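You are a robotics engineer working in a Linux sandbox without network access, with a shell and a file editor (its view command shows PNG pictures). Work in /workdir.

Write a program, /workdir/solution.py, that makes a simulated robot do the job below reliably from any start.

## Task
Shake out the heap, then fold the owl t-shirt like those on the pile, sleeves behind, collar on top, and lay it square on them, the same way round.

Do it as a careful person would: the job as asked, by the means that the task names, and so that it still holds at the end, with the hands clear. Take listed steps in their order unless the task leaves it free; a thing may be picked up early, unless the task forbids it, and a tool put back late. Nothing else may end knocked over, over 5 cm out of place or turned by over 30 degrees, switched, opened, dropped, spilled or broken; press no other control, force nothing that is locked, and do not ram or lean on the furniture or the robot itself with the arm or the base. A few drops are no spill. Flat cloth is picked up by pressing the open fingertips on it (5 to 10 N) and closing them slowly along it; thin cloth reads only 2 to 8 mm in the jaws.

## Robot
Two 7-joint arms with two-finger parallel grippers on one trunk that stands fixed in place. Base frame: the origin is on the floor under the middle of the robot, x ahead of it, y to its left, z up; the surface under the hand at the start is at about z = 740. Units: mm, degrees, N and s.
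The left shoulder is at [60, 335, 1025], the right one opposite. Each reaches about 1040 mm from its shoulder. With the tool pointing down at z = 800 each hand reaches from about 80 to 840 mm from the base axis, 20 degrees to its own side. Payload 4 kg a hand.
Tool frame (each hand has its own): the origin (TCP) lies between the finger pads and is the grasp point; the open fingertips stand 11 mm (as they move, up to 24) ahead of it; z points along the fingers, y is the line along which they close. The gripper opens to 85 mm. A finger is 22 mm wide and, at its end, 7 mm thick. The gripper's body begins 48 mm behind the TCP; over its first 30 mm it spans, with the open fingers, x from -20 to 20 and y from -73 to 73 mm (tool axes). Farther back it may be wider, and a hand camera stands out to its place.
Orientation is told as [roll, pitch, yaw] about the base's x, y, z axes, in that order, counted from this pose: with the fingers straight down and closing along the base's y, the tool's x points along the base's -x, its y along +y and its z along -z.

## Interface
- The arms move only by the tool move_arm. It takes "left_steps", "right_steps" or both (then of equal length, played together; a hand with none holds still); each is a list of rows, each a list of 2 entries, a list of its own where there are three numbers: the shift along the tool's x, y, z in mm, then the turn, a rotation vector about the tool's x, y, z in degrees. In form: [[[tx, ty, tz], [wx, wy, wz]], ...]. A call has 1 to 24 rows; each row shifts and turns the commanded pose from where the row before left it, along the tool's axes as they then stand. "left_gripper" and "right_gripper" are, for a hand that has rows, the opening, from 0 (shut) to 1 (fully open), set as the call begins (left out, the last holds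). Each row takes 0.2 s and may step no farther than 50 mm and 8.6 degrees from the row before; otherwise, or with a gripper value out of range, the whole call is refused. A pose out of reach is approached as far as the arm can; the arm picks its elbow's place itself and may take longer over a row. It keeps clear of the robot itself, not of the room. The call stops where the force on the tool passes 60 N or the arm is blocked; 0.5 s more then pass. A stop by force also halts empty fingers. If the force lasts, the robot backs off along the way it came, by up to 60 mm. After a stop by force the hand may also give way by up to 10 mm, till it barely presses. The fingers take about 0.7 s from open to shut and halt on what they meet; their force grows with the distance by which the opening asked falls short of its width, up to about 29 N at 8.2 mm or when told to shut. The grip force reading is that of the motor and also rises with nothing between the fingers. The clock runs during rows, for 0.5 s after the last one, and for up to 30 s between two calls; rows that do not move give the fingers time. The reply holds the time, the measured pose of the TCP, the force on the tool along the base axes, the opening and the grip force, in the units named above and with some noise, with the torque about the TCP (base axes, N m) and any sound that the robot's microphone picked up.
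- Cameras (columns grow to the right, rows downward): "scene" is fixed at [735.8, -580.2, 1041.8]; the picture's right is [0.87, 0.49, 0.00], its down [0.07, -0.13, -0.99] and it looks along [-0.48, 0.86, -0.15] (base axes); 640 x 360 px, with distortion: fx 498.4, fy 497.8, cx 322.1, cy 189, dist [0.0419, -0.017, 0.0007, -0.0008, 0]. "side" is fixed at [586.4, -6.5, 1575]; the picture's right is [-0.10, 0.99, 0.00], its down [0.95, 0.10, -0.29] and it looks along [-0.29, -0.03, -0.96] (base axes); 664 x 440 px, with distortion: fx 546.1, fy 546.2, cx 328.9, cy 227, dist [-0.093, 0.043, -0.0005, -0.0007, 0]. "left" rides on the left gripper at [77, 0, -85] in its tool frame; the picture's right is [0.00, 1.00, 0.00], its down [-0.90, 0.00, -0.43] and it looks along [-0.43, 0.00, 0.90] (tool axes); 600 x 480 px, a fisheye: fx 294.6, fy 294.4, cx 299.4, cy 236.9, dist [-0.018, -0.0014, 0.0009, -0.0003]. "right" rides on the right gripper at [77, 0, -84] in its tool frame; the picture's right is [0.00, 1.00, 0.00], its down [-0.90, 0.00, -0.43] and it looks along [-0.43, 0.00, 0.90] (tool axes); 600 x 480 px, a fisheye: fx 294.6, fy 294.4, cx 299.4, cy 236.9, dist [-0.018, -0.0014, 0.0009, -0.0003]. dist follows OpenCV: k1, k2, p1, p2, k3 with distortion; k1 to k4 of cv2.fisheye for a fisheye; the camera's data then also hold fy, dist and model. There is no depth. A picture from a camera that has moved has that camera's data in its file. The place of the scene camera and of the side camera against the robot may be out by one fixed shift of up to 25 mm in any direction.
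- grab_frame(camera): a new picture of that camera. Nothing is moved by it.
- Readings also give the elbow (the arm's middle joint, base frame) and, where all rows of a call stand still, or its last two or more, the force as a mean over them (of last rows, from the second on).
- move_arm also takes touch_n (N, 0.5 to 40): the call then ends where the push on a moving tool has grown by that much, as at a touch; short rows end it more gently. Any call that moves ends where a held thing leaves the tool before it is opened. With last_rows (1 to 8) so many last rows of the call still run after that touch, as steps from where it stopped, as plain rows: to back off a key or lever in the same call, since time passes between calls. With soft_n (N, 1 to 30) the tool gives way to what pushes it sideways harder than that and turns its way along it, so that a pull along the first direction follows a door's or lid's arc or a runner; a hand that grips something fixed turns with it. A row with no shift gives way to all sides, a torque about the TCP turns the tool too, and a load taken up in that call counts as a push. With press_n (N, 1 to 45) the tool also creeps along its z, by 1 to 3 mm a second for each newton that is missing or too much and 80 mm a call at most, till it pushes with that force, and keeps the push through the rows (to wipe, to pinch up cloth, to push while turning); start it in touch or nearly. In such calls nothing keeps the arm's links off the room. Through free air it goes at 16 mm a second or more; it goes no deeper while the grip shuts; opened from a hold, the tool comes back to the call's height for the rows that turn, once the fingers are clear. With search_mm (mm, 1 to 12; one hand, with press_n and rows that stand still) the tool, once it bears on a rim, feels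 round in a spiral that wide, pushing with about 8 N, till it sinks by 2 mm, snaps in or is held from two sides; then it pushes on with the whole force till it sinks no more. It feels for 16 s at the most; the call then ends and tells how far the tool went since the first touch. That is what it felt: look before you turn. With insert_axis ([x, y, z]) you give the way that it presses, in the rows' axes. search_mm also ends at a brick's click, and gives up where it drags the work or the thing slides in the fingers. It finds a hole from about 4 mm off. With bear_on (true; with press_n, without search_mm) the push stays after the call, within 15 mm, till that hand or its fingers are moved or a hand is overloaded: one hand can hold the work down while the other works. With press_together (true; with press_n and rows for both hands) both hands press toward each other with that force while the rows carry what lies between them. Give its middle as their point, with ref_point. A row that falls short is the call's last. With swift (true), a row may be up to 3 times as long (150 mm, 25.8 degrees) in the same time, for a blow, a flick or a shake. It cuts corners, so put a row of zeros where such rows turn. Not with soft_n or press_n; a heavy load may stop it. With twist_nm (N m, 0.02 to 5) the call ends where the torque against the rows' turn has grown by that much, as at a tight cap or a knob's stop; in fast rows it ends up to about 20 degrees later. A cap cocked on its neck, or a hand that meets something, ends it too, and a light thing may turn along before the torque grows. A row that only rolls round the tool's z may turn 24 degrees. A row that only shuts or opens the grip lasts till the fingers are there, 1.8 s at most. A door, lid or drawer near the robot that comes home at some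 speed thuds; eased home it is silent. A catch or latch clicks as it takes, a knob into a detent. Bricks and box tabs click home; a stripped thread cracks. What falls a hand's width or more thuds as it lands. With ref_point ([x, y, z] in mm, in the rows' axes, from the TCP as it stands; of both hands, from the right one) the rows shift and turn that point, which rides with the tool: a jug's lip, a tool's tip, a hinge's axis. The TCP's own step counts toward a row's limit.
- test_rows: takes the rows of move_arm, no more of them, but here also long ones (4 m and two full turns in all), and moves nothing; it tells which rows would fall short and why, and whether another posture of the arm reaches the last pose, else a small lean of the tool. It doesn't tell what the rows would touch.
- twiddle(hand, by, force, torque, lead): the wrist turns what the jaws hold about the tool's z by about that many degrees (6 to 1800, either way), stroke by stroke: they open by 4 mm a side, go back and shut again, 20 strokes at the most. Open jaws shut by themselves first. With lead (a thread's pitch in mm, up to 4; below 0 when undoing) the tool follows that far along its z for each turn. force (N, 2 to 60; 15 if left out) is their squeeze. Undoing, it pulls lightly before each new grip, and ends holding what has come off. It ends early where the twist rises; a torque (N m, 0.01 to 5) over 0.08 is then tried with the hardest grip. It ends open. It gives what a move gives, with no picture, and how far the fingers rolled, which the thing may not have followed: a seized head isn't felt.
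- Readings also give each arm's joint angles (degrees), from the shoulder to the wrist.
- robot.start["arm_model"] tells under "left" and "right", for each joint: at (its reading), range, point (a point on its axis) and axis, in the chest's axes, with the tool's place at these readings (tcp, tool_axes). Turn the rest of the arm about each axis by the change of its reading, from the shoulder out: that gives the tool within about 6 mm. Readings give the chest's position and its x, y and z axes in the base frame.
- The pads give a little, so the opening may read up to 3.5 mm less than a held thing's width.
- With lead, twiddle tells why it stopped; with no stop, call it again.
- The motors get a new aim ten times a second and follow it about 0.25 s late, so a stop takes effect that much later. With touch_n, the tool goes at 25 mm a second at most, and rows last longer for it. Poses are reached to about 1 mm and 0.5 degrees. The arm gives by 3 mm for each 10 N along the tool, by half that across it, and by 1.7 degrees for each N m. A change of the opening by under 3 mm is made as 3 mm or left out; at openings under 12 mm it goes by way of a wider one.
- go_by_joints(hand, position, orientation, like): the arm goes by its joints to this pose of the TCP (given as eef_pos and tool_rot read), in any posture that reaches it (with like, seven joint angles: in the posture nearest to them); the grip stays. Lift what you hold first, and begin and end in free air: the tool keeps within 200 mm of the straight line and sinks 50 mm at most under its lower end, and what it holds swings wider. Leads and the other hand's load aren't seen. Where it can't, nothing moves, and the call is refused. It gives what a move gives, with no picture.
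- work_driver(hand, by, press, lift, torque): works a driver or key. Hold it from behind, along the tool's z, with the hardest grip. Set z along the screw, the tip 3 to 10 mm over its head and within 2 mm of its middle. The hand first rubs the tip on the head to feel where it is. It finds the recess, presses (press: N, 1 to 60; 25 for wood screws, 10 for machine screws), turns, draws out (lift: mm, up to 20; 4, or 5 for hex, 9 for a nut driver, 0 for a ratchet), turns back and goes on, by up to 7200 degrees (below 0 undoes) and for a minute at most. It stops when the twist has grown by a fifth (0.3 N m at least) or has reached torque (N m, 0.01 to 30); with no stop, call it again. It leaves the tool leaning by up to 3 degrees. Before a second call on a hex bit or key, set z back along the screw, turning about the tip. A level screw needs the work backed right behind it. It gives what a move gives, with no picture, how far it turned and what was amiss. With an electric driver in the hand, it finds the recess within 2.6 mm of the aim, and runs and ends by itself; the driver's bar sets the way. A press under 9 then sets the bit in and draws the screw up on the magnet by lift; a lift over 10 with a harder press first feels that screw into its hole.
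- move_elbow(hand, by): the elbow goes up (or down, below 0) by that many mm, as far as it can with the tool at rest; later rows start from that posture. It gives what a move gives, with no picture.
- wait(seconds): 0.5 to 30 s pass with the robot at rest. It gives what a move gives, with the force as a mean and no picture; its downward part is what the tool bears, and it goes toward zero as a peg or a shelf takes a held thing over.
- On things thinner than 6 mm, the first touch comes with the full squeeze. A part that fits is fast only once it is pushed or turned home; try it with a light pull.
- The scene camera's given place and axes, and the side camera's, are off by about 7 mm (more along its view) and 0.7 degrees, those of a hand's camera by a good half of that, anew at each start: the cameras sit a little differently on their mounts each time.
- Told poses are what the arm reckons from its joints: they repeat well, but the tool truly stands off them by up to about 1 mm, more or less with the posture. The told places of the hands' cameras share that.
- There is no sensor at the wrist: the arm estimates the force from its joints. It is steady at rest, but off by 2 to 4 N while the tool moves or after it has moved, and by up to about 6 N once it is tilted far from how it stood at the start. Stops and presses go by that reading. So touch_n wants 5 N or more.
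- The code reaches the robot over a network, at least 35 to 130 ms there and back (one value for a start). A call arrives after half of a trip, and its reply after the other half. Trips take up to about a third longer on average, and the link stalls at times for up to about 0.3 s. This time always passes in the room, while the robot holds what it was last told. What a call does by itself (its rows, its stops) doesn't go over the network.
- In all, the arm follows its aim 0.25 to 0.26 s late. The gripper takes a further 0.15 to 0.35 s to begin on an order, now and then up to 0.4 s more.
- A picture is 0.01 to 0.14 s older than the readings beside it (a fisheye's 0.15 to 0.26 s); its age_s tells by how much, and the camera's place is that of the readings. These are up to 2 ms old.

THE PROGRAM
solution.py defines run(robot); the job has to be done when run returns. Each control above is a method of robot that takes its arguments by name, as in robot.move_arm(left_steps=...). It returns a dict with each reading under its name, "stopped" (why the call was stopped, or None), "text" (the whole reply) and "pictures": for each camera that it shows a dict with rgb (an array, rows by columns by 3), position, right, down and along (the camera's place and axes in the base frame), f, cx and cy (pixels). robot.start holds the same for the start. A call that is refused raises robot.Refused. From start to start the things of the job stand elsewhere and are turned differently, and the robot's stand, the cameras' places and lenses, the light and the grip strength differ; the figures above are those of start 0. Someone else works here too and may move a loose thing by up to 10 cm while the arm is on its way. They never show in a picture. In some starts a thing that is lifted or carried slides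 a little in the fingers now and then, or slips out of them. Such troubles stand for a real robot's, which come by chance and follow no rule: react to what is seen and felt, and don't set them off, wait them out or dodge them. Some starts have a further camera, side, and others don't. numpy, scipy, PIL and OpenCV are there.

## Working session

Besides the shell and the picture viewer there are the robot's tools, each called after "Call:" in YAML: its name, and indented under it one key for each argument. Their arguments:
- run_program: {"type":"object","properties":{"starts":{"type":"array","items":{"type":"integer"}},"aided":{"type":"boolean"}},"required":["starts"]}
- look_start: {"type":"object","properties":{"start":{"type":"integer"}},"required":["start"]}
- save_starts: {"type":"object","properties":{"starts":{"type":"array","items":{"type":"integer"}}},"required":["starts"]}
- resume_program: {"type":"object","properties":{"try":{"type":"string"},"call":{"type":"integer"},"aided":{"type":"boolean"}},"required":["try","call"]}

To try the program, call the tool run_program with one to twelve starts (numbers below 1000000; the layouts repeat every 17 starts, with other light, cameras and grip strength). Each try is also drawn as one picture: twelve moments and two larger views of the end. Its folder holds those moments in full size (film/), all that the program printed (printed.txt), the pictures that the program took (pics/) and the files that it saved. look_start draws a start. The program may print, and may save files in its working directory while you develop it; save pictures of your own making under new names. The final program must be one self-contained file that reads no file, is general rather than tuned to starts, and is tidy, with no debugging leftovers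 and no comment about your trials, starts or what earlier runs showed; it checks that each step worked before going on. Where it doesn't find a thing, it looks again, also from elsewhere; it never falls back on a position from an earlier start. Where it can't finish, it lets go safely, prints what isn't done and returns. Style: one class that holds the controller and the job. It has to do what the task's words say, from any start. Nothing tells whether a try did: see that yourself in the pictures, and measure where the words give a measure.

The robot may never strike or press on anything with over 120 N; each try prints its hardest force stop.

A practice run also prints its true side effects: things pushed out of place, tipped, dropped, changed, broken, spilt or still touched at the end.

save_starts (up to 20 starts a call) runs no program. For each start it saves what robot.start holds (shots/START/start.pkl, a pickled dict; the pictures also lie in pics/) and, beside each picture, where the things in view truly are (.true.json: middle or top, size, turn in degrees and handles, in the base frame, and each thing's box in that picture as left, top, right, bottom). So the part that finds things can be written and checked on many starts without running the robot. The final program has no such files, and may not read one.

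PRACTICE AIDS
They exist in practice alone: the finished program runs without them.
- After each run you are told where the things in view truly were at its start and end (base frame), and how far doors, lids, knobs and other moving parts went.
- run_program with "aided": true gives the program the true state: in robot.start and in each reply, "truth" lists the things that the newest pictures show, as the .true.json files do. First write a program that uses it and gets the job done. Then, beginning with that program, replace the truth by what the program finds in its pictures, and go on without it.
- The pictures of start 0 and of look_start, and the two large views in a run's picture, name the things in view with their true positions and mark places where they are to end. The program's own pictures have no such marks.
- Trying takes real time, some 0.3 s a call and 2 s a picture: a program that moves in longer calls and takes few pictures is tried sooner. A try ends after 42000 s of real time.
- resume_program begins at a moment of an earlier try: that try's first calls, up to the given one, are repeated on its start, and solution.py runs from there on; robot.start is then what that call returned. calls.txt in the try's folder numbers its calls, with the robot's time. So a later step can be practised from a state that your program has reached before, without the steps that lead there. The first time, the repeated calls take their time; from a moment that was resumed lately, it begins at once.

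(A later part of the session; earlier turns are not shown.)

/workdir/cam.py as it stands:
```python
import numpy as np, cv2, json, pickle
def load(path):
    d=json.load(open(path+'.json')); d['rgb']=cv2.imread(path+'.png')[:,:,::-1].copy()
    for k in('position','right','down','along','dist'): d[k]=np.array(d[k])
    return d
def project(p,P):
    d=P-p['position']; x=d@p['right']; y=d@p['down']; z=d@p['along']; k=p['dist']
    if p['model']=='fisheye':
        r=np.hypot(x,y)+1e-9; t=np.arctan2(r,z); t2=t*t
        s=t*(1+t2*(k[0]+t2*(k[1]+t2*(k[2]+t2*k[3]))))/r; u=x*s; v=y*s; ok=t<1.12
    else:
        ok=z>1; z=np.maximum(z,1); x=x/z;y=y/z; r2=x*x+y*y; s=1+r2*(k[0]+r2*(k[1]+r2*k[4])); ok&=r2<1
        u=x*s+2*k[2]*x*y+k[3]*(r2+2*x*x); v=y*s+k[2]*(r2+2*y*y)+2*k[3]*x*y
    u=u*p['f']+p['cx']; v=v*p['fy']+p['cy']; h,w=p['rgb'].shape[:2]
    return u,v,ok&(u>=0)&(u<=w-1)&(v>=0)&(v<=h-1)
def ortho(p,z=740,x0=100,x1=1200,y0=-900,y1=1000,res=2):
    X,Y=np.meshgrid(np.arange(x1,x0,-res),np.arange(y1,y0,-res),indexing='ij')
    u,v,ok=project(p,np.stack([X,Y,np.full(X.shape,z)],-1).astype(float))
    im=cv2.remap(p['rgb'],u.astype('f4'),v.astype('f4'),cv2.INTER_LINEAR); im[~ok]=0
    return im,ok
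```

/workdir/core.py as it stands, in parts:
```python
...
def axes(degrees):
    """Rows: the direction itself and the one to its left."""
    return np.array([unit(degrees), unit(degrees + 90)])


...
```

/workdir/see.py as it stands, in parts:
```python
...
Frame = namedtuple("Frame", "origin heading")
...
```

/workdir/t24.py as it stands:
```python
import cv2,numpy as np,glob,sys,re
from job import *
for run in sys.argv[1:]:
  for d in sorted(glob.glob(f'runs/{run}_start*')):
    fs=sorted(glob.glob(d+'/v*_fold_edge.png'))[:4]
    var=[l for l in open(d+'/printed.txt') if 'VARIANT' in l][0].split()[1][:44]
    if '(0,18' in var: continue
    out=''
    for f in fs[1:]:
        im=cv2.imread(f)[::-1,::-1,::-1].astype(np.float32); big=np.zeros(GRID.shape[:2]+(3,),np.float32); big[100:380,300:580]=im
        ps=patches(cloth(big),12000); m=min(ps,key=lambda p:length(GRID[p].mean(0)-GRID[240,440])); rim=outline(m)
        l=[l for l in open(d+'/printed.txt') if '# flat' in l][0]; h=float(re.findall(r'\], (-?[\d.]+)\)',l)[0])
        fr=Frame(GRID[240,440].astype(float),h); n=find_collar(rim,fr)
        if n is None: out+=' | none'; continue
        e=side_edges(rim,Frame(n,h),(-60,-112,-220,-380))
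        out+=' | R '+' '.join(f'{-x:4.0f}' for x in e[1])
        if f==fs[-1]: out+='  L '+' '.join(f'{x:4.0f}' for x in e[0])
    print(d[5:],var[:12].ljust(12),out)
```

Call:
run_program:
  starts: [900050,900051,900052,900053,900054,900055,900056,900057,900058,900059,900060,900061]
  aided: true

```text
start 900050: the program ran to its end; ended at 258 s after 140 calls; force stops 0; side effects: none; picture: runs/019_start900050/film.png
truly, at the start (base frame, mm): owl t-shirt middle [510.0, 178.0, 772.0], its own corners (two of the hem, then the upper outer ends) [[587.0, 195.0, 741.0], [517.0, 176.0, 741.0], [445.0, 268.0, 741.0], [576.0, 111.0, 741.0]], the middle of its top edge [423.0, 187.0, 745.0], 21% lying open; folded t-shirt middle [468.0, -236.0, 777.0], turned -115.0 degrees; folded t-shirt middle [477.0, -232.0, 756.0], turned -118.0 degrees; pressing mat middle [474.0, -234.0, 743.0], turned -116.0 degrees
truly, at the end (base frame, mm): owl t-shirt middle [453.0, -219.0, 802.0], its own corners (two of the hem, then the upper outer ends) [[522.0, -230.0, 795.0], [502.0, -290.0, 793.0], [485.0, -289.0, 807.0], [498.0, -199.0, 805.0]], the middle of its top edge [564.0, -267.0, 789.0], 29% lying open; tree layer middle [576.0, -515.0, 799.0], turned -90.0 degrees; scalloped mount middle [623.0, -515.0, 799.0], turned -90.0 degrees; battery light bar middle [529.0, -515.0, 757.0], turned -90.0 degrees; grass layer middle [674.0, -515.0, 799.0], turned -90.0 degrees; light box case middle [600.0, -720.0, 802.0], turned -90.0 degrees; sky layer middle [720.0, -515.0, 799.0], turned -90.0 degrees; folded t-shirt middle [468.0, -236.0, 777.0], turned -115.0 degrees; folded t-shirt middle [477.0, -232.0, 756.0], turned -118.0 degrees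; pressing mat middle [474.0, -234.0, 743.0], turned -116.0 degrees

start 900051: the program ran to its end; ended at 306 s after 171 calls; force stops 0; side effects: none; picture: runs/019_start900051/film.png
truly, at the start (base frame, mm): owl t-shirt middle [615.0, -40.0, 772.0], its own corners (two of the hem, then the upper outer ends) [[694.0, -51.0, 741.0], [621.0, -44.0, 741.0], [586.0, 67.0, 741.0], [654.0, -126.0, 741.0]], the middle of its top edge [538.0, -1.0, 745.0], 20% lying open; folded t-shirt middle [604.0, -255.0, 777.0], turned -107.0 degrees; folded t-shirt middle [613.0, -253.0, 756.0], turned -110.0 degrees; pressing mat middle [610.0, -252.0, 743.0], turned -108.0 degrees
truly, at the end (base frame, mm): owl t-shirt middle [616.0, 133.0, 749.0], its own corners (two of the hem, then the upper outer ends) [[796.0, 78.0, 749.0], [830.0, 113.0, 758.0], [506.0, 91.0, 759.0], [528.0, 194.0, 765.0]], the middle of its top edge [426.0, 158.0, 742.0], 46% lying open; tree layer middle [676.0, -615.0, 799.0], turned -90.0 degrees; battery light bar middle [629.0, -615.0, 757.0], turned -90.0 degrees; scalloped mount middle [723.0, -615.0, 799.0], turned -90.0 degrees; grass layer middle [774.0, -615.0, 799.0], turned -90.0 degrees; folded t-shirt middle [602.0, -254.0, 777.0], turned -108.0 degrees

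start 900052: the program ran to its end; ended at 402 s after 211 calls; force stops 0; side effects: none; picture: runs/019_start900052/film.png
truly, at the start (base frame, mm): owl t-shirt middle [672.0, 290.0, 772.0], its own corners (two of the hem, then the upper outer ends) [[751.0, 297.0, 741.0], [679.0, 287.0, 741.0], [619.0, 387.0, 741.0], [730.0, 215.0, 741.0]], the middle of its top edge [588.0, 309.0, 745.0], 21% lying open; folded t-shirt middle [633.0, -27.0, 777.0], turned -90.0 degrees; folded t-shirt middle [643.0, -24.0, 756.0], turned -93.0 degrees; pressing mat middle [638.0, -22.0, 743.0], turned -92.0 degrees
truly, at the end (base frame, mm): owl t-shirt middle [634.0, -22.0, 805.0], its own corners (two of the hem, then the upper outer ends) [[711.0, 45.0, 795.0], [677.0, -97.0, 791.0], [670.0, -83.0, 807.0], [669.0, 0.0, 795.0]], the middle of its top edge [752.0, -41.0, 783.0], 29% lying open; light box case middle [750.0, -570.0, 802.0], turned -90.0 degrees; tree layer middle [726.0, -365.0, 799.0], turned -90.0 degrees; battery light bar middle [679.0, -365.0, 757.0], turned -90.0 degrees

start 900053: the program ran to its end; ended at 254 s after 144 calls; force stops 0; side effects: none; picture: runs/019_start900053/film.png
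truly, at the start (base frame, mm): owl t-shirt middle [550.0, -50.0, 772.0], its own corners (two of the hem, then the upper outer ends) [[629.0, -49.0, 741.0], [556.0, -54.0, 741.0], [504.0, 51.0, 741.0], [602.0, -129.0, 741.0]], the middle of its top edge [467.0, -24.0, 745.0], 21% lying open; folded t-shirt middle [561.0, -474.0, 777.0], turned -71.0 degrees; folded t-shirt middle [570.0, -464.0, 756.0], turned -74.0 degrees; pressing mat middle [565.0, -468.0, 743.0], turned -73.0 degrees
truly, at the end (base frame, mm): owl t-shirt middle [533.0, -474.0, 805.0], its own corners (two of the hem, then the upper outer ends) [[592.0, -414.0, 791.0], [582.0, -518.0, 800.0], [606.0, -516.0, 793.0], [564.0, -467.0, 792.0]], the middle of its top edge [655.0, -443.0, 789.0], 28% lying open; folded t-shirt middle [561.0, -474.0, 777.0], turned -71.0 degrees; folded t-shirt middle [570.0, -464.0, 756.0], turned -74.0 degrees; pressing mat middle [565.0, -468.0, 743.0], turned -73.0 degrees; tree layer middle [676.0, -715.0, 799.0], turned -90.0 degrees; battery light bar middle [629.0, -715.0, 757.0], turned -90.0 degrees; scalloped mount middle [724.0, -715.0, 799.0], turned -90.0 degrees

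start 900054: the program ran to its end; ended at 282 s after 135 calls; force stops 0; side effects: none; picture: runs/019_start900054/film.png
truly, at the start (base frame, mm): owl t-shirt middle [481.0, 535.0, 772.0], its own corners (two of the hem, then the upper outer ends) [[556.0, 510.0, 741.0], [486.0, 530.0, 741.0], [472.0, 646.0, 741.0], [503.0, 444.0, 741.0]], the middle of its top edge [411.0, 588.0, 745.0], 20% lying open; folded t-shirt middle [449.0, 108.0, 777.0], turned -85.0 degrees; folded t-shirt middle [461.0, 116.0, 756.0], turned -87.0 degrees; pressing mat middle [453.0, 113.0, 743.0], turned -86.0 degrees; tree layer middle [576.0, -115.0, 799.0], turned -90.0 degrees; battery light bar middle [529.0, -115.0, 757.0], turned -90.0 degrees; scalloped mount middle [623.0, -115.0, 799.0], turned -90.0 degrees; grass layer middle [674.0, -115.0, 799.0], turned -90.0 degrees
truly, at the end (base frame, mm): owl t-shirt middle [535.0, 448.0, 748.0], its own corners (two of the hem, then the upper outer ends) [[734.0, 401.0, 746.0], [733.0, 405.0, 761.0], [445.0, 444.0, 769.0], [417.0, 482.0, 746.0]], the middle of its top edge [351.0, 478.0, 742.0], 50% lying open; light box case middle [600.0, -320.0, 802.0], turned -90.0 degrees

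start 900055: the program ran to its end; ended at 257 s after 143 calls; force stops 0; side effects: none; picture: runs/019_start900055/film.png
truly, at the start (base frame, mm): owl t-shirt middle [523.0, 38.0, 772.0], its own corners (two of the hem, then the upper outer ends) [[598.0, 10.0, 741.0], [528.0, 32.0, 741.0], [518.0, 148.0, 741.0], [542.0, -55.0, 741.0]], the middle of its top edge [456.0, 93.0, 745.0], 20% lying open; folded t-shirt middle [547.0, -360.0, 777.0], turned -67.0 degrees; folded t-shirt middle [555.0, -353.0, 756.0], turned -70.0 degrees; pressing mat middle [550.0, -354.0, 743.0], turned -68.0 degrees
truly, at the end (base frame, mm): owl t-shirt middle [614.0, 45.0, 749.0], its own corners (two of the hem, then the upper outer ends) [[817.0, 32.0, 748.0], [828.0, 51.0, 764.0], [499.0, 9.0, 756.0], [537.0, 61.0, 764.0]], the middle of its top edge [422.0, 34.0, 742.0], 45% lying open; folded t-shirt middle [547.0, -360.0, 777.0], turned -67.0 degrees; tree layer middle [676.0, -615.0, 799.0], turned -90.0 degrees; battery light bar middle [629.0, -615.0, 757.0], turned -90.0 degrees; folded t-shirt middle [555.0, -353.0, 756.0], turned -70.0 degrees; pressing mat middle [550.0, -354.0, 743.0], turned -68.0 degrees; scalloped mount middle [724.0, -615.0, 799.0], turned -90.0 degrees; grass layer middle [775.0, -615.0, 799.0], turned -90.0 degrees

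start 900056: the program ran to its end; ended at 277 s after 153 calls; force stops 0; side effects: none; picture: runs/019_start900056/film.png
truly, at the start (base frame, mm): owl t-shirt middle [444.0, -59.0, 772.0], its own corners (two of the hem, then the upper outer ends) [[523.0, -53.0, 741.0], [451.0, -63.0, 741.0], [393.0, 39.0, 741.0], [500.0, -135.0, 741.0]], the middle of its top edge [360.0, -38.0, 745.0], 21% lying open; folded t-shirt middle [404.0, -343.0, 777.0], turned -80.0 degrees; folded t-shirt middle [415.0, -331.0, 756.0], turned -82.0 degrees; pressing mat middle [408.0, -337.0, 743.0], turned -81.0 degrees
truly, at the end (base frame, mm): owl t-shirt middle [386.0, -342.0, 804.0], its own corners (two of the hem, then the upper outer ends) [[455.0, -311.0, 797.0], [482.0, -353.0, 795.0], [426.0, -375.0, 810.0], [417.0, -300.0, 803.0]], the middle of its top edge [497.0, -332.0, 789.0], 27% lying open; tree layer middle [526.0, -665.0, 799.0], turned -90.0 degrees; scalloped mount middle [574.0, -665.0, 799.0], turned -90.0 degrees; battery light bar middle [479.0, -665.0, 757.0], turned -90.0 degrees; grass layer middle [625.0, -665.0, 799.0], turned -90.0 degrees; folded t-shirt middle [404.0, -343.0, 777.0], turned -80.0 degrees; sky layer middle [670.0, -665.0, 799.0], turned -90.0 degrees; folded t-shirt middle [415.0, -331.0, 756.0], turned -82.0 degrees; pressing mat middle [408.0, -337.0, 743.0], turned -81.0 degrees; light box case middle [550.0, -870.0, 802.0], turned -90.0 degrees

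start 900057: the program ran to its end; ended at 272 s after 141 calls; force stops 0; side effects: none; picture: runs/019_start900057/film.png
truly, at the start (base frame, mm): owl t-shirt middle [494.0, -11.0, 772.0], its own corners (two of the hem, then the upper outer ends) [[572.0, 4.0, 741.0], [502.0, -14.0, 741.0], [431.0, 79.0, 741.0], [560.0, -80.0, 741.0]], the middle of its top edge [408.0, -1.0, 745.0], 21% lying open; folded t-shirt middle [408.0, -265.0, 777.0], turned -96.0 degrees; folded t-shirt middle [418.0, -267.0, 756.0], turned -99.0 degrees; pressing mat middle [413.0, -261.0, 743.0], turned -97.0 degrees
truly, at the end (base frame, mm): owl t-shirt middle [390.0, -267.0, 804.0], its own corners (two of the hem, then the upper outer ends) [[468.0, -232.0, 797.0], [429.0, -303.0, 795.0], [446.0, -338.0, 796.0], [415.0, -241.0, 807.0]], the middle of its top edge [515.0, -277.0, 789.0], 29% lying open; tree layer middle [576.0, -615.0, 799.0], turned -90.0 degrees; scalloped mount middle [624.0, -615.0, 799.0], turned -90.0 degrees; battery light bar middle [529.0, -615.0, 757.0], turned -90.0 degrees; grass layer middle [675.0, -615.0, 799.0], turned -90.0 degrees; sky layer middle [720.0, -615.0, 799.0], turned -90.0 degrees; folded t-shirt middle [408.0, -265.0, 777.0], turned -96.0 degrees; folded t-shirt middle [418.0, -267.0, 756.0], turned -99.0 degrees; light box case middle [600.0, -820.0, 802.0], turned -90.0 degrees; pressing mat middle [413.0, -261.0, 743.0], turned -97.0 degrees

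start 900058: the program ran to its end; ended at 257 s after 139 calls; force stops 0; side effects: none; picture: runs/019_start900058/film.png
truly, at the start (base frame, mm): owl t-shirt middle [508.0, 106.0, 772.0], its own corners (two of the hem, then the upper outer ends) [[586.0, 121.0, 741.0], [515.0, 104.0, 741.0], [447.0, 198.0, 741.0], [573.0, 37.0, 741.0]], the middle of its top edge [422.0, 118.0, 745.0], 20% lying open; folded t-shirt middle [382.0, -241.0, 777.0], turned -87.0 degrees; folded t-shirt middle [393.0, -235.0, 756.0], turned -90.0 degrees; pressing mat middle [387.0, -236.0, 743.0], turned -88.0 degrees
truly, at the end (base frame, mm): owl t-shirt middle [373.0, -237.0, 805.0], its own corners (two of the hem, then the upper outer ends) [[441.0, -197.0, 795.0], [443.0, -250.0, 794.0], [432.0, -286.0, 808.0], [415.0, -153.0, 806.0]], the middle of its top edge [490.0, -237.0, 789.0], 28% lying open; tree layer middle [526.0, -565.0, 799.0], turned -90.0 degrees; scalloped mount middle [573.0, -565.0, 799.0], turned -90.0 degrees; battery light bar middle [479.0, -565.0, 757.0], turned -90.0 degrees; grass layer middle [624.0, -565.0, 799.0], turned -90.0 degrees; sky layer middle [670.0, -565.0, 799.0], turned -90.0 degrees; light box case middle [550.0, -770.0, 802.0], turned -90.0 degrees; folded t-shirt middle [382.0, -241.0, 777.0], turned -87.0 degrees; folded t-shirt middle [393.0, -235.0, 756.0], turned -90.0 degrees

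start 900059: the program ran to its end; ended at 258 s after 137 calls; force stops 0; side effects: none; picture: runs/019_start900059/film.png
truly, at the start (base frame, mm): owl t-shirt middle [506.0, -124.0, 772.0], its own corners (two of the hem, then the upper outer ends) [[584.0, -112.0, 741.0], [513.0, -127.0, 741.0], [447.0, -31.0, 741.0], [568.0, -196.0, 741.0]], the middle of its top edge [420.0, -110.0, 745.0], 21% lying open; folded t-shirt middle [458.0, -437.0, 777.0], turned -94.0 degrees; folded t-shirt middle [468.0, -438.0, 756.0], turned -97.0 degrees; pressing mat middle [464.0, -433.0, 743.0], turned -95.0 degrees; scalloped mount middle [574.0, -715.0, 799.0], turned -90.0 degrees; tree layer middle [526.0, -715.0, 799.0], turned -90.0 degrees
truly, at the end (base frame, mm): owl t-shirt middle [451.0, -428.0, 806.0], its own corners (two of the hem, then the upper outer ends) [[521.0, -403.0, 789.0], [517.0, -448.0, 798.0], [501.0, -467.0, 803.0], [457.0, -388.0, 812.0]], the middle of its top edge [563.0, -449.0, 789.0], 27% lying open; folded t-shirt middle [458.0, -437.0, 777.0], turned -94.0 degrees; folded t-shirt middle [468.0, -438.0, 756.0], turned -97.0 degrees; tree layer middle [526.0, -715.0, 799.0], turned -90.0 degrees; pressing mat middle [464.0, -433.0, 743.0], turned -95.0 degrees; scalloped mount middle [574.0, -715.0, 799.0], turned -90.0 degrees; battery light bar middle [479.0, -715.0, 757.0], turned -90.0 degrees; grass layer middle [625.0, -715.0, 799.0], turned -90.0 degrees; sky layer middle [670.0, -715.0, 799.0], turned -90.0 degrees

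start 900060: the program ran to its end; ended at 250 s after 144 calls; force stops 0; side effects: none; picture: runs/019_start900060/film.png
truly, at the start (base frame, mm): owl t-shirt middle [577.0, 16.0, 772.0], its own corners (two of the hem, then the upper outer ends) [[656.0, 21.0, 741.0], [584.0, 12.0, 741.0], [527.0, 114.0, 741.0], [633.0, -61.0, 741.0]], the middle of its top edge [493.0, 38.0, 745.0], 21% lying open; folded t-shirt middle [506.0, -305.0, 777.0], turned -88.0 degrees; folded t-shirt middle [516.0, -300.0, 756.0], turned -91.0 degrees; pressing mat middle [511.0, -300.0, 743.0], turned -90.0 degrees
truly, at the end (base frame, mm): owl t-shirt middle [484.0, -298.0, 803.0], its own corners (two of the hem, then the upper outer ends) [[547.0, -280.0, 795.0], [540.0, -349.0, 798.0], [549.0, -320.0, 800.0], [514.0, -253.0, 801.0]], the middle of its top edge [610.0, -307.0, 789.0], 28% lying open; tree layer middle [626.0, -565.0, 799.0], turned -90.0 degrees; battery light bar middle [579.0, -565.0, 757.0], turned -90.0 degrees; scalloped mount middle [674.0, -565.0, 799.0], turned -90.0 degrees; folded t-shirt middle [506.0, -305.0, 777.0], turned -88.0 degrees; grass layer middle [725.0, -565.0, 799.0], turned -90.0 degrees; folded t-shirt middle [516.0, -300.0, 756.0], turned -91.0 degrees; pressing mat middle [511.0, -300.0, 743.0], turned -90.0 degrees; light box case middle [650.0, -770.0, 802.0], turned -90.0 degrees; sky layer middle [770.0, -565.0, 799.0], turned -90.0 degrees

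start 900061: the program ran to its end; ended at 260 s after 142 calls; force stops 0; side effects: none; picture: runs/019_start900061/film.png
truly, at the start (base frame, mm): owl t-shirt middle [518.0, -97.0, 772.0], its own corners (two of the hem, then the upper outer ends) [[596.0, -83.0, 741.0], [525.0, -100.0, 741.0], [456.0, -6.0, 741.0], [583.0, -167.0, 741.0]], the middle of its top edge [432.0, -86.0, 745.0], 21% lying open; folded t-shirt middle [506.0, -343.0, 777.0], turned -108.0 degrees; folded t-shirt middle [516.0, -341.0, 756.0], turned -110.0 degrees; pressing mat middle [512.0, -340.0, 743.0], turned -109.0 degrees
truly, at the end (base frame, mm): owl t-shirt middle [515.0, 81.0, 749.0], its own corners (two of the hem, then the upper outer ends) [[712.0, 62.0, 752.0], [719.0, 113.0, 764.0], [393.0, 41.0, 759.0], [436.0, 125.0, 751.0]], the middle of its top edge [323.0, 76.0, 742.0], 46% lying open; tree layer middle [576.0, -665.0, 799.0], turned -90.0 degrees; scalloped mount middle [624.0, -665.0, 799.0], turned -90.0 degrees; battery light bar middle [529.0, -665.0, 757.0], turned -90.0 degrees; folded t-shirt middle [506.0, -343.0, 777.0], turned -108.0 degrees; folded t-shirt middle [516.0, -341.0, 756.0], turned -110.0 degrees; grass layer middle [675.0, -665.0, 799.0], turned -90.0 degrees; pressing mat middle [512.0, -340.0, 743.0], turned -109.0 degrees; sky layer middle [720.0, -665.0, 799.0], turned -90.0 degrees
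```

```bash
cd /workdir; for d in runs/019_start*; do echo == $d; grep -E "VARIANT|END|# strip|# packet|widest|FLAW|PUTDOWN|Done|Not done" $d/printed.txt | cut -c1-230; done; python t24.py 019
```

```text
== runs/019_start900050
VARIANT pass 03:02:28
   # strip ([310.0, 196.0], 171.3) [66, 74, 85, 87, 88] [-68, -78, -84, -86, -91] len 437 collar [0.0, -0.6]
   # widest 91.2
   # packet ([315.0, 201.0], 171.3) [86, 87, 89, 91] [-85, -86, -90, -90] len 216 collar [-2.2, 2.2]
   END hem [[45, 27], [52, -36]] cuffs [[37, -43], [11, 45]] neck [99, 11] 789.0 box [[-115, -81], [97, -77], [85, 108], [-124, 86]] top 825.0
   # END owl [-23.5, 13.0] 35.7 3.6 [-0.0, 12.0, 11.0, -3.0] [7.0, 3.0, 1.0, 1.0]
Done: the shirt lies folded on the pile.
== runs/019_start900051
VARIANT SLEEVE_TUCKS=(17,11);HEM_TUCK=37;LANDINGS=(17,25);SLEEVE=(90,28,(45,4)) 03:02:32
   PUTDOWN Setback('there is no cloth in the right hand') 
   # strip ([396.0, 160.0], 173.6) [73, 78, 78, 79, 90] [-55, -69, -80, -83, -86] len 436 collar [0.0, 0.4]
   # widest 91.4
   PUTDOWN Setback('there is no cloth in the right hand') 
   PUTDOWN Setback('there is no cloth in the right hand') 
   PUTDOWN Setback('there is no cloth in the right hand') 
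   PUTDOWN Setback('the hem cannot be picked up') 
Not done: the hem cannot be picked up.
== runs/019_start900052
VARIANT SLEEVE_TUCKS=(17,11);HEM_TUCK=37;LANDINGS=(17,25);SLEEVE=(90,28,(45,4)) 03:02:07
   # strip ([455.0, 353.0], 173.2) [81, 76, 75, 74, 93] [-51, -68, -77, -82, -87] len 425 collar [0.2, 2.9]
   # widest 96.3
   PUTDOWN Setback('there is no cloth in the right hand') 
   # packet ([441.0, 356.0], 173.2) [75, 86, 95, 104] [-95, -86, -84, -81] len 219 collar [-5.4, 12.4]
   END hem [[80, 69], [45, -73]] cuffs [[38, -59], [38, 24]] neck [121, -17] 783.0 box [[-104, -63], [91, -113], [114, 100], [-81, 94]] top 832.0
   # END owl [-3.1, 0.5] 38.3 -6.0 [11.0, 11.0, -9.0, 15.0] [5.0, 3.0, 3.0, 4.0]
Done: the shirt lies folded on the pile.
== runs/019_start900053
VARIANT pass 03:02:08
   # strip ([400.0, 18.0], -178.9) [70, 78, 84, 85, 91] [-69, -78, -84, -85, -89] len 431 collar [0.0, 4.3]
   # widest 96.9
   # packet ([397.0, 12.0], -178.9) [79, 84, 94, 107] [-94, -89, -85, -83] len 227 collar [-5.5, 17.3]
   END hem [[50, 43], [6, -51]] cuffs [[29, -57], [6, 3]] neck [100, -5] 789.0 box [[-113, 94], [-124, -60], [87, -99], [83, 84]] top 832.0
   # END owl [-22.3, 13.4] 40.5 -2.8 [1.0, 12.0, 13.0, 1.0] [7.0, 2.0, 5.0, 3.0]
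Done: the shirt lies folded on the pile.
== runs/019_start900054
VARIANT pass 03:02:32
   # strip ([318.0, 501.0], 168.2) [72, 85, 90, 95, 101] [-66, -81, -91, -97, -96] len 429 collar [0.0, 9.1]
   # widest 102.2
   PUTDOWN Setback('there is no cloth in the right hand') 
   PUTDOWN Setback('there is no cloth in the right hand') 
   PUTDOWN Setback('there is no cloth in the right hand') 
   PUTDOWN Setback('the hem cannot be picked up') 
Not done: the hem cannot be picked up.
== runs/019_start900055
VARIANT SLEEVE_TUCKS=(17,11);HEM_TUCK=37;LANDINGS=(17,25);SLEEVE=(90,28,(45,4)) 03:02:31
   # strip ([396.0, 28.0], -176.6) [63, 72, 83, 86, 89] [-66, -76, -82, -82, -93] len 435 collar [-0.0, -1.0]
   # widest 94.0
   PUTDOWN Setback('there is no cloth in the right hand') 
   PUTDOWN Setback('there is no cloth in the right hand') 
   PUTDOWN Setback('there is no cloth in the right hand') 
   PUTDOWN Setback('the hem cannot be picked up') 
Not done: the hem cannot be picked up.
== runs/019_start900056
VARIANT SLEEVE_TUCKS=(17,11);HEM_TUCK=37;LANDINGS=(17,25);SLEEVE=(90,28,(45,4)) 03:02:30
   # strip ([266.0, 33.0], -177.5) [64, 77, 85, 88, 92] [-64, -78, -85, -89, -91] len 434 collar [-0.0, -2.6]
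   # widest 93.0
   PUTDOWN Setback('an arm was stopped on its way') 
   # packet ([290.0, 27.0], -177.5) [89, 87, 93, 94] [-89, -90, -91, -89] len 215 collar [-0.5, 0.6]
   END hem [[59, 20], [78, -27]] cuffs [[19, -38], [24, 37]] neck [97, -9] 789.0 box [[-110, 84], [-102, -86], [89, -93], [97, 81]] top 829.0
   # END owl [-22.2, 1.1] 35.5 3.3 [-3.0, 3.0, 7.0, 9.0] [5.0, 2.0, 1.0, 5.0]
Done: the shirt lies folded on the pile.
== runs/019_start900057
VARIANT pass 03:02:30
   # strip ([315.0, 119.0], 179.7) [67, 80, 86, 86, 93] [-71, -80, -86, -88, -93] len 428 collar [-0.1, -2.8]
   # widest 95.4
   # packet ([322.0, 122.0], 179.7) [92, 90, 90, 90] [-84, -90, -92, -98] len 214 collar [-2.0, -5.9]
   END hem [[57, 38], [26, -37]] cuffs [[46, -70], [6, 23]] neck [109, -2] 789.0 box [[-112, -79], [108, -88], [94, 93], [-118, 74]] top 829.0
   # END owl [-17.3, -1.1] 38.4 4.0 [7.0, 1.0, 8.0, 8.0] [8.0, 1.0, 2.0, 4.0]
Done: the shirt lies folded on the pile.
== runs/019_start900058
VARIANT pass 03:02:07
   # strip ([297.0, 173.0], 168.1) [67, 78, 84, 88, 88] [-66, -78, -85, -87, -89] len 435 collar [0.0, 2.7]
   # widest 89.8
   # packet ([303.0, 172.0], 168.1) [89, 90, 91, 88] [-87, -90, -90, -92] len 214 collar [-1.9, -3.0]
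   END hem [[62, 40], [61, -13]] cuffs [[48, -49], [38, 85]] neck [109, -3] 789.0 box [[-106, 81], [-106, -79], [106, -81], [98, 95]] top 828.0
   # END owl [-15.2, -1.5] 43.2 -0.9 [6.0, 4.0, -1.0, 7.0] [6.0, 2.0, 2.0, 6.0]
Done: the shirt lies folded on the pile.
== runs/019_start900059
VARIANT pass 03:02:04
   # strip ([256.0, 9.0], -180.3) [62, 71, 80, 83, 95] [-65, -72, -79, -83, -93] len 432 collar [-0.4, 4.7]
   # widest 95.3
   # packet ([265.0, 11.0], -180.3) [82, 88, 92, 97] [-84, -85, -91, -95] len 211 collar [-0.2, 1.8]
   END hem [[61, 35], [60, -10]] cuffs [[45, -30], [-4, 46]] neck [106, -8] 789.0 box [[-99, -75], [103, -92], [103, 92], [-106, 81]] top 830.0
   # END owl [-11.3, 2.3] 42.4 3.4 [5.0, 5.0, -5.0, -2.0] [7.0, 1.0, 1.0, 1.0]
Done: the shirt lies folded on the pile.
== runs/019_start900060
VARIANT SLEEVE_TUCKS=(17,11);HEM_TUCK=37;LANDINGS=(17,25);SLEEVE=(90,28,(45,4)) 03:02:08
   # strip ([346.0, 74.0], -175.7) [66, 76, 84, 84, 84] [-69, -79, -84, -84, -84] len 432 collar [-0.1, -1.8]
   # widest 85.3
   # packet ([342.0, 72.0], -175.7) [79, 85, 92, 97] [-94, -88, -84, -78] len 226 collar [-5.5, 10.9]
   END hem [[43, 22], [34, -47]] cuffs [[44, -18], [11, 50]] neck [105, -7] 789.0 box [[-128, -64], [94, -94], [112, 64], [-111, 86]] top 827.0
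   # END owl [-18.8, 6.5] 38.1 -2.0 [4.0, 3.0, 15.0, 4.0] [8.0, 1.0, 5.0, 2.0]
Done: the shirt lies folded on the pile.
== runs/019_start900061
VARIANT SLEEVE_TUCKS=(17,11);HEM_TUCK=37;LANDINGS=(17,25);SLEEVE=(90,28,(45,4)) 03:02:08
   # strip ([299.0, 74.0], -178.5) [63, 73, 83, 86, 88] [-62, -71, -83, -86, -88] len 434 collar [-0.2, 6.8]
   # widest 89.3
   PUTDOWN Setback('there is no cloth in the right hand') 
   PUTDOWN Setback('there is no cloth in the right hand') 
   PUTDOWN Setback('there is no cloth in the right hand') 
   PUTDOWN Setback('the hem cannot be picked up') 
Not done: the hem cannot be picked up.
019_start900050 pass          | R   89   85   82   67 | R   93   88   84   69 | R   93   89   86   70  L   91   92   87   70
019_start900051 SLEEVE_TUCKS  | R   86   84   82   65 | R   91   91   88   70 | R   91   92   94   74  L   91   83   71   60
019_start900052 SLEEVE_TUCKS  | R   90   88   87   74 | R   93   91   90   75 | R   94   94   93   77  L   90   78   60   57
019_start900053 pass          | R   89   85   82   69 | R   94   91   88   77 | R   93   91   91   78  L   88   82   79   64
019_start900054 pass          | R   99  102   96   71 | R  103  106   99   73 | R  104  108  102   76  L   93   89   81   64
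019_start900055 SLEEVE_TUCKS  | R   92   85   83   68 | R   96   91   87   75 | R   96   92   90   77  L   90   86   80   59
019_start900056 SLEEVE_TUCKS  | R   88   86   79   55 | R   92   92   87   67 | R   91   90   86   66  L   97   93   90   66
019_start900057 pass          | R   91   87   87   75 | R   92   90   88   81 | R   93   92   91   84  L   95   89   83   59
019_start900058 pass          | R   92   88   87   61 | R   92   89   88   68 | R   93   92   91   71  L   85   87   82   64
019_start900059 pass          | R   97   86   80   61 | R   99   89   79   60 | R   98   90   81   62  L   94   85   83   69
019_start900060 SLEEVE_TUCKS  | R   82   82   82   66 | R   88   87   90   80 | R   87   89   93   83  L   85   82   79   55
019_start900061 SLEEVE_TUCKS  | R   90   87   80   56 | R   92   90   82   56 | R   94   92   87   60  L   86   89   84   68
```

```bash
cd /workdir && for n in 900054 900055 900061 900056; do echo == $n; sed -n '/# strip/,$p' runs/019_start$n/printed.txt | grep -E "strip|truth|plan cost|pinch>stay|pinch>move|carry>move|PUTDOWN|!" | head -16 | cut -c1-250; done
```

```text
== 900054
   # strip ([318.0, 501.0], 168.2) [72, 85, 90, 95, 101] [-66, -81, -91, -97, -96] len 429 collar [0.0, 9.1]
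   plan cost 71 cpu 0.2 {'right': [706, 349, 750, 236, 25, 37], 'left': [728, 479, 742, 258, 0, 0]}
fold_hem_up>carry>pinch>move t=208.5 real=1744 | r [706, 349, 804, 236, 24, 37] F[-1.8, -0.9, 0.6] w40.0 j1 52 j2 78 j6 40 e-13 | l [728, 480, 798, 258, 0, 0] F[-1.0, -0.5, 0.6] w40.0 j1 -17 j2 65 j6 77 e-7
fold_hem_up>carry>pinch>move t=212.2 real=1777 | r [705, 349, 748, 236, 25, 37] F[-0.8, -0.5, 4.1] w40.3 j1 52 j2 82 j6 36 e-14 | l [728, 479, 742, 258, 0, 0] F[-1.2, -1.6, 4.7] w40.0 j1 -17 j2 69 j6 71 e-8
fold_hem_up>carry>pinch>move t=213.0 real=1791 | r [705, 349, 748, 236, 25, 37] F[-1.2, -0.9, 5.1] w40.3 j1 52 j2 82 j6 36 e-13 | l [728, 479, 742, 258, 0, 0] F[-1.6, -1.7, 6.2] w40.3 j1 -17 j2 69 j6 71 e-8
fold_hem_up>carry>pinch>stay t=215.4 real=1838 | r [705, 351, 749, 236, 25, 36] F[-1.7, -0.2, 4.2] w0.0 j1 52 j2 82 j6 36 e-13 | l [729, 479, 743, 258, 0, 0] F[-1.9, -1.3, 7.2] w3.8 j1 -17 j2 69 j6 71 e-8
   PUTDOWN Setback('there is no cloth in the right hand') 
   truth [[719, 399, 746], [718, 409, 764], [430, 445, 770], [402, 485, 746]] neck [336.0, 481.0, 742.0] open 0.5 top 784.0 corners [[328, 387], [738, 352], [740, 478], [368, 568]]
   plan cost 73 cpu 0.2 {'right': [707, 349, 750, 236, 26, 38], 'left': [725, 480, 742, 258, 0, 0]}
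fold_hem_up>carry>pinch>move t=232.1 real=1913 | r [706, 349, 805, 236, 25, 38] F[-1.5, -0.4, -0.3] w40.0 j1 52 j2 76 j6 37 e-15 | l [726, 479, 797, 258, 0, 0] F[0.3, -0.7, -0.3] w39.7 j1 -17 j2 65 j6 76 e-7
fold_hem_up>carry>pinch>move t=236.6 real=1955 | r [707, 349, 750, 236, 26, 38] F[-1.8, -0.9, 4.0] w40.0 j1 52 j2 81 j6 32 e-12 | l [725, 480, 742, 258, 0, 0] F[-1.1, -2.2, 4.3] w40.0 j1 -17 j2 68 j6 70 e-7
fold_hem_up>carry>pinch>stay t=238.2 real=1989 | r [706, 351, 751, 236, 26, 38] F[-1.3, -0.4, 2.5] w0.0 j1 52 j2 81 j6 32 e-12 | l [725, 480, 744, 258, 0, 0] F[-0.7, -0.6, 6.1] w3.8 j1 -17 j2 68 j6 70 e-7
   PUTDOWN Setback('there is no cloth in the right hand') 
   truth [[729, 400, 746], [726, 405, 762], [439, 449, 769], [410, 487, 746]] neck [344.0, 484.0, 742.0] open 0.5 top 783.0 corners [[335, 390], [746, 352], [743, 480], [377, 571]]
   plan cost 73 cpu 0.2 {'right': [709, 347, 750, 236, 26, 38], 'left': [724, 479, 742, 258, 0, 0]}
fold_hem_up>carry>pinch>move t=253.7 real=2071 | r [710, 345, 804, 236, 26, 38] F[-1.2, 1.1, 0.7] w40.0 j1 52 j2 76 j6 36 e-11 | l [725, 478, 797, 258, 0, 0] F[0.1, -1.4, 0.5] w40.3 j1 -16 j2 64 j6 75 e-5
== 900055
   # strip ([396.0, 28.0], -176.6) [63, 72, 83, 86, 89] [-66, -76, -82, -82, -93] len 435 collar [-0.0, -1.0]
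   plan cost 98 cpu 0.3 {'right': [814, -12, 748, 71, 11, 32], 'left': [805, 120, 745, 115, 8, -16]}
fold_hem_up>carry>pinch>move t=186.8 real=1515 | r [813, -11, 803, 72, 11, 32] F[2.4, 1.5, 0.8] w40.5 j1 9 j2 74 j6 62 e-3 | l [806, 120, 802, 115, 8, -16] F[-0.9, 0.5, -0.3] w40.5 j1 9 j2 71 j6 72 e0
fold_hem_up>carry>pinch>move t=190.6 real=1544 | r [814, -12, 746, 71, 11, 32] F[2.2, 0.1, 1.6] w40.5 j1 8 j2 78 j6 56 e-4 | l [805, 120, 743, 115, 8, -16] F[-1.5, 1.3, 1.4] w40.5 j1 8 j2 74 j6 65 e-0
fold_hem_up>carry>pinch>move t=191.4 real=1557 | r [815, -12, 745, 71, 11, 32] F[1.7, 0.3, 3.6] w40.5 j1 8 j2 78 j6 56 e-4 | l [805, 120, 742, 115, 8, -17] F[-1.8, 1.6, 3.5] w40.5 j1 8 j2 75 j6 65 e-1
fold_hem_up>carry>pinch>move t=192.3 real=1571 | r [815, -12, 745, 71, 11, 32] F[0.8, -0.1, 6.0] w40.5 j1 8 j2 78 j6 56 e-4 | l [805, 120, 742, 115, 8, -16] F[-2.1, 1.4, 3.8] w40.5 j1 8 j2 75 j6 66 e-1
fold_hem_up>carry>pinch>stay t=193.7 real=1592 | r [815, -12, 746, 71, 11, 33] F[2.2, 0.8, 6.4] w0.0 j1 8 j2 78 j6 56 e-4 | l [805, 120, 743, 115, 8, -16] F[-2.1, 0.3, 6.0] w0.0 j1 8 j2 75 j6 66 e-1
   PUTDOWN Setback('there is no cloth in the right hand') 
   truth [[802, 28, 748], [811, 55, 768], [484, 3, 756], [522, 54, 765]] neck [407.0, 27.0, 742.0] open 0.46 top 779.0 corners [[413, 121], [421, -60], [825, -8], [819, 113]]
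   plan cost 94 cpu 0.2 {'right': [811, -11, 748, 71, 10, 30], 'left': [800, 121, 745, 115, 7, -14]}
fold_hem_up>carry>pinch>move t=209.8 real=1643 | r [811, -11, 803, 72, 10, 30] F[2.1, 0.1, 1.3] w40.0 j1 10 j2 74 j6 64 e-1 | l [800, 121, 801, 115, 7, -15] F[0.1, 0.5, 1.0] w40.0 j1 9 j2 72 j6 74 e-1
fold_hem_up>carry>pinch>move t=213.4 real=1666 | r [811, -11, 745, 72, 10, 30] F[2.4, 0.2, 1.0] w40.0 j1 10 j2 78 j6 59 e-1 | l [800, 122, 742, 116, 7, -14] F[-0.5, 0.3, 0.5] w40.0 j1 9 j2 75 j6 67 e-1
fold_hem_up>carry>pinch>move t=214.2 real=1678 | r [811, -11, 745, 72, 10, 30] F[1.7, 0.0, 3.6] w40.5 j1 10 j2 78 j6 59 e-2 | l [800, 122, 742, 116, 7, -15] F[-1.3, 0.8, 2.9] w40.0 j1 9 j2 75 j6 67 e-2
fold_hem_up>carry>pinch>move t=214.9 real=1689 | r [811, -10, 745, 72, 10, 30] F[1.2, -0.2, 5.3] w40.5 j1 10 j2 78 j6 59 e-2 | l [800, 121, 742, 116, 7, -15] F[-1.3, 1.8, 5.1] w40.5 j1 9 j2 75 j6 67 e-2
fold_hem_up>carry>pinch>move t=215.7 real=1702 | r [811, -10, 745, 72, 10, 30] F[1.4, 0.1, 6.3] w40.5 j1 10 j2 78 j6 59 e-3 | l [800, 122, 742, 115, 7, -15] F[-2.5, 1.5, 6.7] w40.5 j1 9 j2 75 j6 67 e-1
fold_hem_up>carry>pinch>stay t=217.3 real=1727 | r [811, -10, 746, 72, 10, 31] F[0.1, 0.1, 8.1] w0.0 j1 10 j2 77 j6 58 e-2 | l [800, 120, 743, 115, 7, -15] F[-3.4, 0.5, 8.3] w0.0 j1 9 j2 75 j6 67 e-2
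== 900061
   # strip ([299.0, 74.0], -178.5) [63, 73, 83, 86, 88] [-62, -71, -83, -86, -88] len 434 collar [-0.2, 6.8]
   plan cost 35 cpu 0.3 {'right': [720, 19, 745, 92, 0, 16], 'left': [699, 150, 742, 272, 0, 0]}
fold_hem_up>carry>pinch>move t=186.5 real=1603 | r [720, 20, 801, 92, 0, 16] F[0.4, -0.6, 0.9] w40.4 j1 22 j2 71 j6 78 e4 | l [699, 151, 797, 271, 0, 0] F[-0.4, 0.6, -0.4] w40.0 j1 21 j2 61 j6 72 e-1
fold_hem_up>carry>pinch>move t=190.2 real=1629 | r [720, 18, 742, 91, 0, 16] F[0.9, 0.4, 0.9] w40.4 j1 22 j2 74 j6 71 e1 | l [700, 151, 741, 271, 0, 0] F[1.3, 2.7, 2.7] w40.0 j1 21 j2 64 j6 66 e-2
fold_hem_up>carry>pinch>move t=191.1 real=1640 | r [720, 18, 742, 91, 0, 16] F[0.7, -0.2, 3.9] w40.8 j1 22 j2 74 j6 71 e1 | l [700, 151, 740, 271, 0, 0] F[0.8, 3.1, 4.2] w40.0 j1 20 j2 65 j6 66 e-1
fold_hem_up>carry>pinch>move t=191.9 real=1650 | r [720, 18, 742, 91, 0, 16] F[-0.1, -0.5, 5.5] w40.8 j1 22 j2 74 j6 71 e1 | l [700, 151, 740, 271, 0, 0] F[0.8, 2.9, 4.5] w40.0 j1 20 j2 65 j6 66 e-2
fold_hem_up>carry>pinch>stay t=193.5 real=1676 | r [721, 19, 743, 91, 0, 16] F[0.0, -0.3, 6.0] w0.0 j1 22 j2 74 j6 71 e3 | l [699, 149, 741, 272, 0, 0] F[-2.1, 0.8, 7.8] w1.6 j1 20 j2 64 j6 66 e-1
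   PUTDOWN Setback('there is no cloth in the right hand') 
   truth [[703, 61, 753], [711, 115, 761], [385, 37, 759], [425, 121, 751]] neck [315.0, 70.0, 742.0] open 0.45 top 779.0 corners [[318, 159], [324, -9], [735, 37], [723, 137]]
   plan cost 29 cpu 0.2 {'right': [711, 20, 744, 92, 0, 12], 'left': [702, 152, 742, 272, 0, 0]}
fold_hem_up>carry>pinch>move t=207.9 real=1730 | r [711, 19, 798, 91, 0, 12] F[0.7, -0.8, 1.7] w40.0 j1 24 j2 71 j6 80 e4 | l [701, 151, 797, 271, 0, 0] F[1.8, 1.6, 0.0] w40.4 j1 21 j2 61 j6 72 e-2
fold_hem_up>carry>pinch>move t=211.6 real=1755 | r [711, 20, 742, 91, 0, 12] F[0.7, 0.0, 1.1] w40.0 j1 25 j2 74 j6 73 e4 | l [703, 152, 741, 272, 0, 0] F[-1.0, 2.3, 2.8] w40.8 j1 21 j2 65 j6 66 e-2
fold_hem_up>carry>pinch>move t=212.4 real=1767 | r [712, 20, 741, 91, 0, 12] F[0.9, -0.7, 3.8] w40.4 j1 25 j2 74 j6 73 e2 | l [703, 152, 740, 272, 0, 0] F[-0.8, 2.7, 5.4] w40.8 j1 21 j2 65 j6 66 e-2
fold_hem_up>carry>pinch>move t=213.3 real=1781 | r [712, 20, 741, 91, 0, 12] F[0.9, -1.6, 5.5] w40.4 j1 25 j2 74 j6 73 e2 | l [703, 152, 740, 272, 0, 0] F[-0.8, 2.6, 5.7] w40.8 j1 21 j2 65 j6 66 e-2
fold_hem_up>carry>pinch>move t=214.1 real=1795 | r [712, 20, 741, 92, 0, 12] F[0.1, -1.4, 6.0] w40.4 j1 25 j2 74 j6 73 e3 | l [703, 152, 740, 272, 0, 0] F[-1.2, 2.8, 5.9] w40.8 j1 21 j2 65 j6 66 e-3
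fold_hem_up>carry>pinch>stay t=216.5 real=1836 | r [711, 21, 742, 92, 0, 12] F[-2.0, -0.1, 9.0] w0.0 j1 25 j2 74 j6 74 e2 | l [703, 151, 741, 272, 0, 0] F[-0.1, 1.9, 6.4] w1.6 j1 21 j2 65 j6 66 e-3
== 900056
   # strip ([266.0, 33.0], -177.5) [64, 77, 85, 88, 92] [-64, -78, -85, -89, -91] len 434 collar [-0.0, -2.6]
   plan cost 35 cpu 0.3 {'right': [682, -14, 742, 93, 0, 0], 'left': [672, 118, 742, 273, 0, 0]}
fold_hem_up>carry>pinch>move t=183.0 real=1569 | r [682, -14, 797, 92, 0, 0] F[-0.9, -0.9, 1.4] w40.0 j1 32 j2 67 j6 80 e-1 | l [672, 118, 797, 272, 0, 0] F[-0.7, -1.4, 1.1] w40.3 j1 26 j2 58 j6 69 e-4
fold_hem_up>carry>pinch>move t=186.6 real=1601 | r [682, -14, 741, 93, 0, 0] F[-2.7, -1.5, 4.4] w40.3 j1 32 j2 71 j6 75 e-2 | l [672, 118, 742, 273, 0, 0] F[0.1, -0.6, 4.2] w40.3 j1 26 j2 62 j6 63 e-3
fold_hem_up>carry>pinch>move t=187.6 real=1617 | r [682, -14, 741, 93, 0, 0] F[-1.8, -1.5, 5.4] w40.3 j1 32 j2 71 j6 75 e-2 | l [672, 118, 742, 273, 0, 0] F[0.3, -1.0, 4.4] w40.7 j1 26 j2 62 j6 63 e-4
fold_hem_up>carry>pinch>move t=188.4 real=1629 | r [682, -13, 741, 93, 0, 0] F[-2.9, -1.7, 6.0] w40.7 j1 32 j2 71 j6 75 e-2 | l [672, 118, 741, 273, 0, 0] F[-1.0, 0.2, 7.5] w41.1 j1 26 j2 62 j6 63 e-3
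fold_hem_up>carry>pinch>stay t=189.7 real=1653 | r [682, -12, 742, 93, 0, 0] F[-4.2, -1.3, 8.4] w0.7 j1 32 j2 71 j6 75 e-2 | l [672, 118, 743, 273, 0, 0] F[-1.7, -0.4, 9.4] w3.7 j1 26 j2 62 j6 62 e-4
attempt>fold_hem_up>carry>move t=191.1 real=1681 | r [619, -17, 828, 93, 0, -1] F[-1.5, -0.6, -0.8] w0.0 j1 38 j2 56 j6 73 e-5 | l [610, 115, 827, 273, 0, 0] F[0.1, 0.3, -0.5] w3.7 j1 30 j2 48 j6 64 e-4
     ! stopped in row 4 (right hand): the held thing left the tool; the commanded pose is now the measured one [30.4, 48.5, 18.4, 70.1, -15.1, 63.8, -103.8] [38.1, 56.0, 22.4, 54.6, -18.9, 72.7, -106.7]
   PUTDOWN Setback('an arm was stopped on its way') 
   truth [[670, 72, 749], [672, 89, 780], [390, -13, 772], [392, 64, 781]] neck [292.0, 28.0, 742.0] open 0.45 top 785.0 corners [[289, 99], [310, -64], [699, 46], [682, 122]]
   plan cost 28 cpu 0.2 {'right': [629, -1, 742, 93, 0, 0], 'left': [659, 133, 742, 273, 0, 0]}
fold_hem_up>carry>pinch>move t=207.2 real=1719 | r [629, 0, 797, 92, 0, 0] F[-1.2, -0.2, 1.3] w39.6 j1 38 j2 60 j6 71 e-4 | l [659, 133, 796, 272, 0, 0] F[0.7, -1.9, 0.4] w40.3 j1 27 j2 56 j6 66 e-5
fold_hem_up>carry>pinch>move t=210.7 real=1760 | r [629, -1, 743, 92, 0, 0] F[-1.7, -1.1, 5.7] w40.0 j1 38 j2 64 j6 66 e-6 | l [659, 133, 741, 273, 0, 0] F[1.2, -1.9, 3.0] w40.3 j1 26 j2 60 j6 60 e-5
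fold_hem_up>carry>pinch>move t=211.5 real=1776 | r [629, -1, 743, 92, 0, 0] F[-0.6, -0.7, 5.8] w40.0 j1 38 j2 64 j6 66 e-6 | l [659, 133, 741, 273, 0, 0] F[0.6, -1.5, 4.5] w40.7 j1 26 j2 60 j6 60 e-5
fold_hem_up>carry>pinch>stay t=214.9 real=1851 | r [630, 1, 744, 93, 0, 0] F[-1.8, -0.7, 7.3] w4.1 j1 38 j2 64 j6 66 e-6 | l [659, 132, 743, 273, 0, 0] F[-1.9, -0.1, 5.8] w3.3 j1 26 j2 60 j6 60 e-5
```

```bash
cd /workdir && cat t21.py; ls runs/019_start900054 runs/019_start900054/pics | head -70
```

```text
import glob,pickle,re,sys
from job import *
from cam import load
T=[]
for n in eval(sys.argv[2]):
    d=glob.glob(f'runs/{sys.argv[1]}_start{n}')[0]; L=open(d+'/printed.txt').read()
    m=re.search(r'# strip \(\[(\S+), (\S+)\], (\S+)\)',L); F=Frame(vec(float(m[1]),float(m[2])),float(m[3]))
    k=L[:m.start()].count('look>stay'); fs=sorted(glob.glob(d+'/pics/*_left.png'))
    p=load(fs[k][:-4]); A,B=np.meshgrid(np.arange(20,-450,-1.0),np.arange(125,-125,-1.0),indexing='ij'); Q=F.origin+np.dstack([A,B])@axes(F.heading)
    uu,vv=project(p,np.dstack([Q,np.full(A.shape,755)])); im=cv2.remap(p['rgb'],uu.astype(np.float32),vv.astype(np.float32),cv2.INTER_CUBIC)[:,:,::-1].copy()
    cv2.putText(im,str(n),(4,14),0,.5,(0,0,200),1); T.append(im)
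cv2.imwrite('view/a.png',np.hstack(T))
runs/019_start900054:
calls.txt
film
film.png
pics
printed.txt
solution.py
v01_spread.png
v02_spread.png
v03_spread.png
v04_fold_edge.png
v05_fold_edge.png
v06_fold_edge.png
v07_fold_edge.png
v08_fold_hem_up.png
v09_fold_hem_up.png
v10_fold_hem_up.png

runs/019_start900054/pics:
000_left.json
000_left.png
000_right.json
000_right.png
000_scene.json
000_scene.png
000_side.json
000_side.png
004_left.json
004_left.png
005_right.json
005_right.png
009_left.json
009_left.png
010_right.json
010_right.png
014_left.json
014_left.png
015_right.json
015_right.png
037_left.json
037_left.png
038_right.json
038_right.png
061_left.json
061_left.png
062_right.json
062_right.png
078_left.json
078_left.png
079_right.json
079_right.png
093_left.json
093_left.png
094_right.json
094_right.png
108_left.json
108_left.png
109_right.json
109_right.png
123_left.json
123_left.png
124_right.json
124_right.png
137_left.json
137_left.png
138_right.json
138_right.png
150_left.json
150_left.png
151_right.json
```

```bash
cd /workdir && cat > t26.py <<'EOF'
import glob,pickle,re,sys
from job import *
from cam import load
# packet close-ups on the table
T=[]
for n in eval(sys.argv[2]):
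    d=glob.glob(f'runs/{sys.argv[1]}_start{n}')[0]; L=open(d+'/printed.txt').read(); col=[]
    for tag,lo in (('strip',-450),('packet',-260)):
        m=re.search(r'# '+tag+r' \(\[(\S+), (\S+)\], (\S+)\)',L)
        if not m: col.append(np.zeros((20-lo,250,3),np.uint8)); continue
        F=Frame(vec(float(m[1]),float(m[2])),float(m[3]))
        k=L[:m.start()].count('look>stay'); fs=sorted(glob.glob(d+'/pics/*_left.png'))
        p=load(fs[k][:-4]); A,B=np.meshgrid(np.arange(20,lo,-1.0),np.arange(125,-125,-1.0),indexing='ij'); Q=F.origin+np.dstack([A,B])@axes(F.heading)
        uu,vv=project(p,np.dstack([Q,np.full(A.shape,755)])); im=cv2.remap(p['rgb'],uu.astype(np.float32),vv.astype(np.float32),cv2.INTER_CUBIC)[:,:,::-1].copy()
        cv2.putText(im,str(n),(4,14),0,.5,(0,0,200),1); col.append(im)
    T.append(np.vstack(col))
cv2.imwrite('view/a.png',np.hstack(T))
EOF
python t26.py 019 "[900050,900052,900053,900060,900058,900054,900061]"
```

```text
(no output)
```

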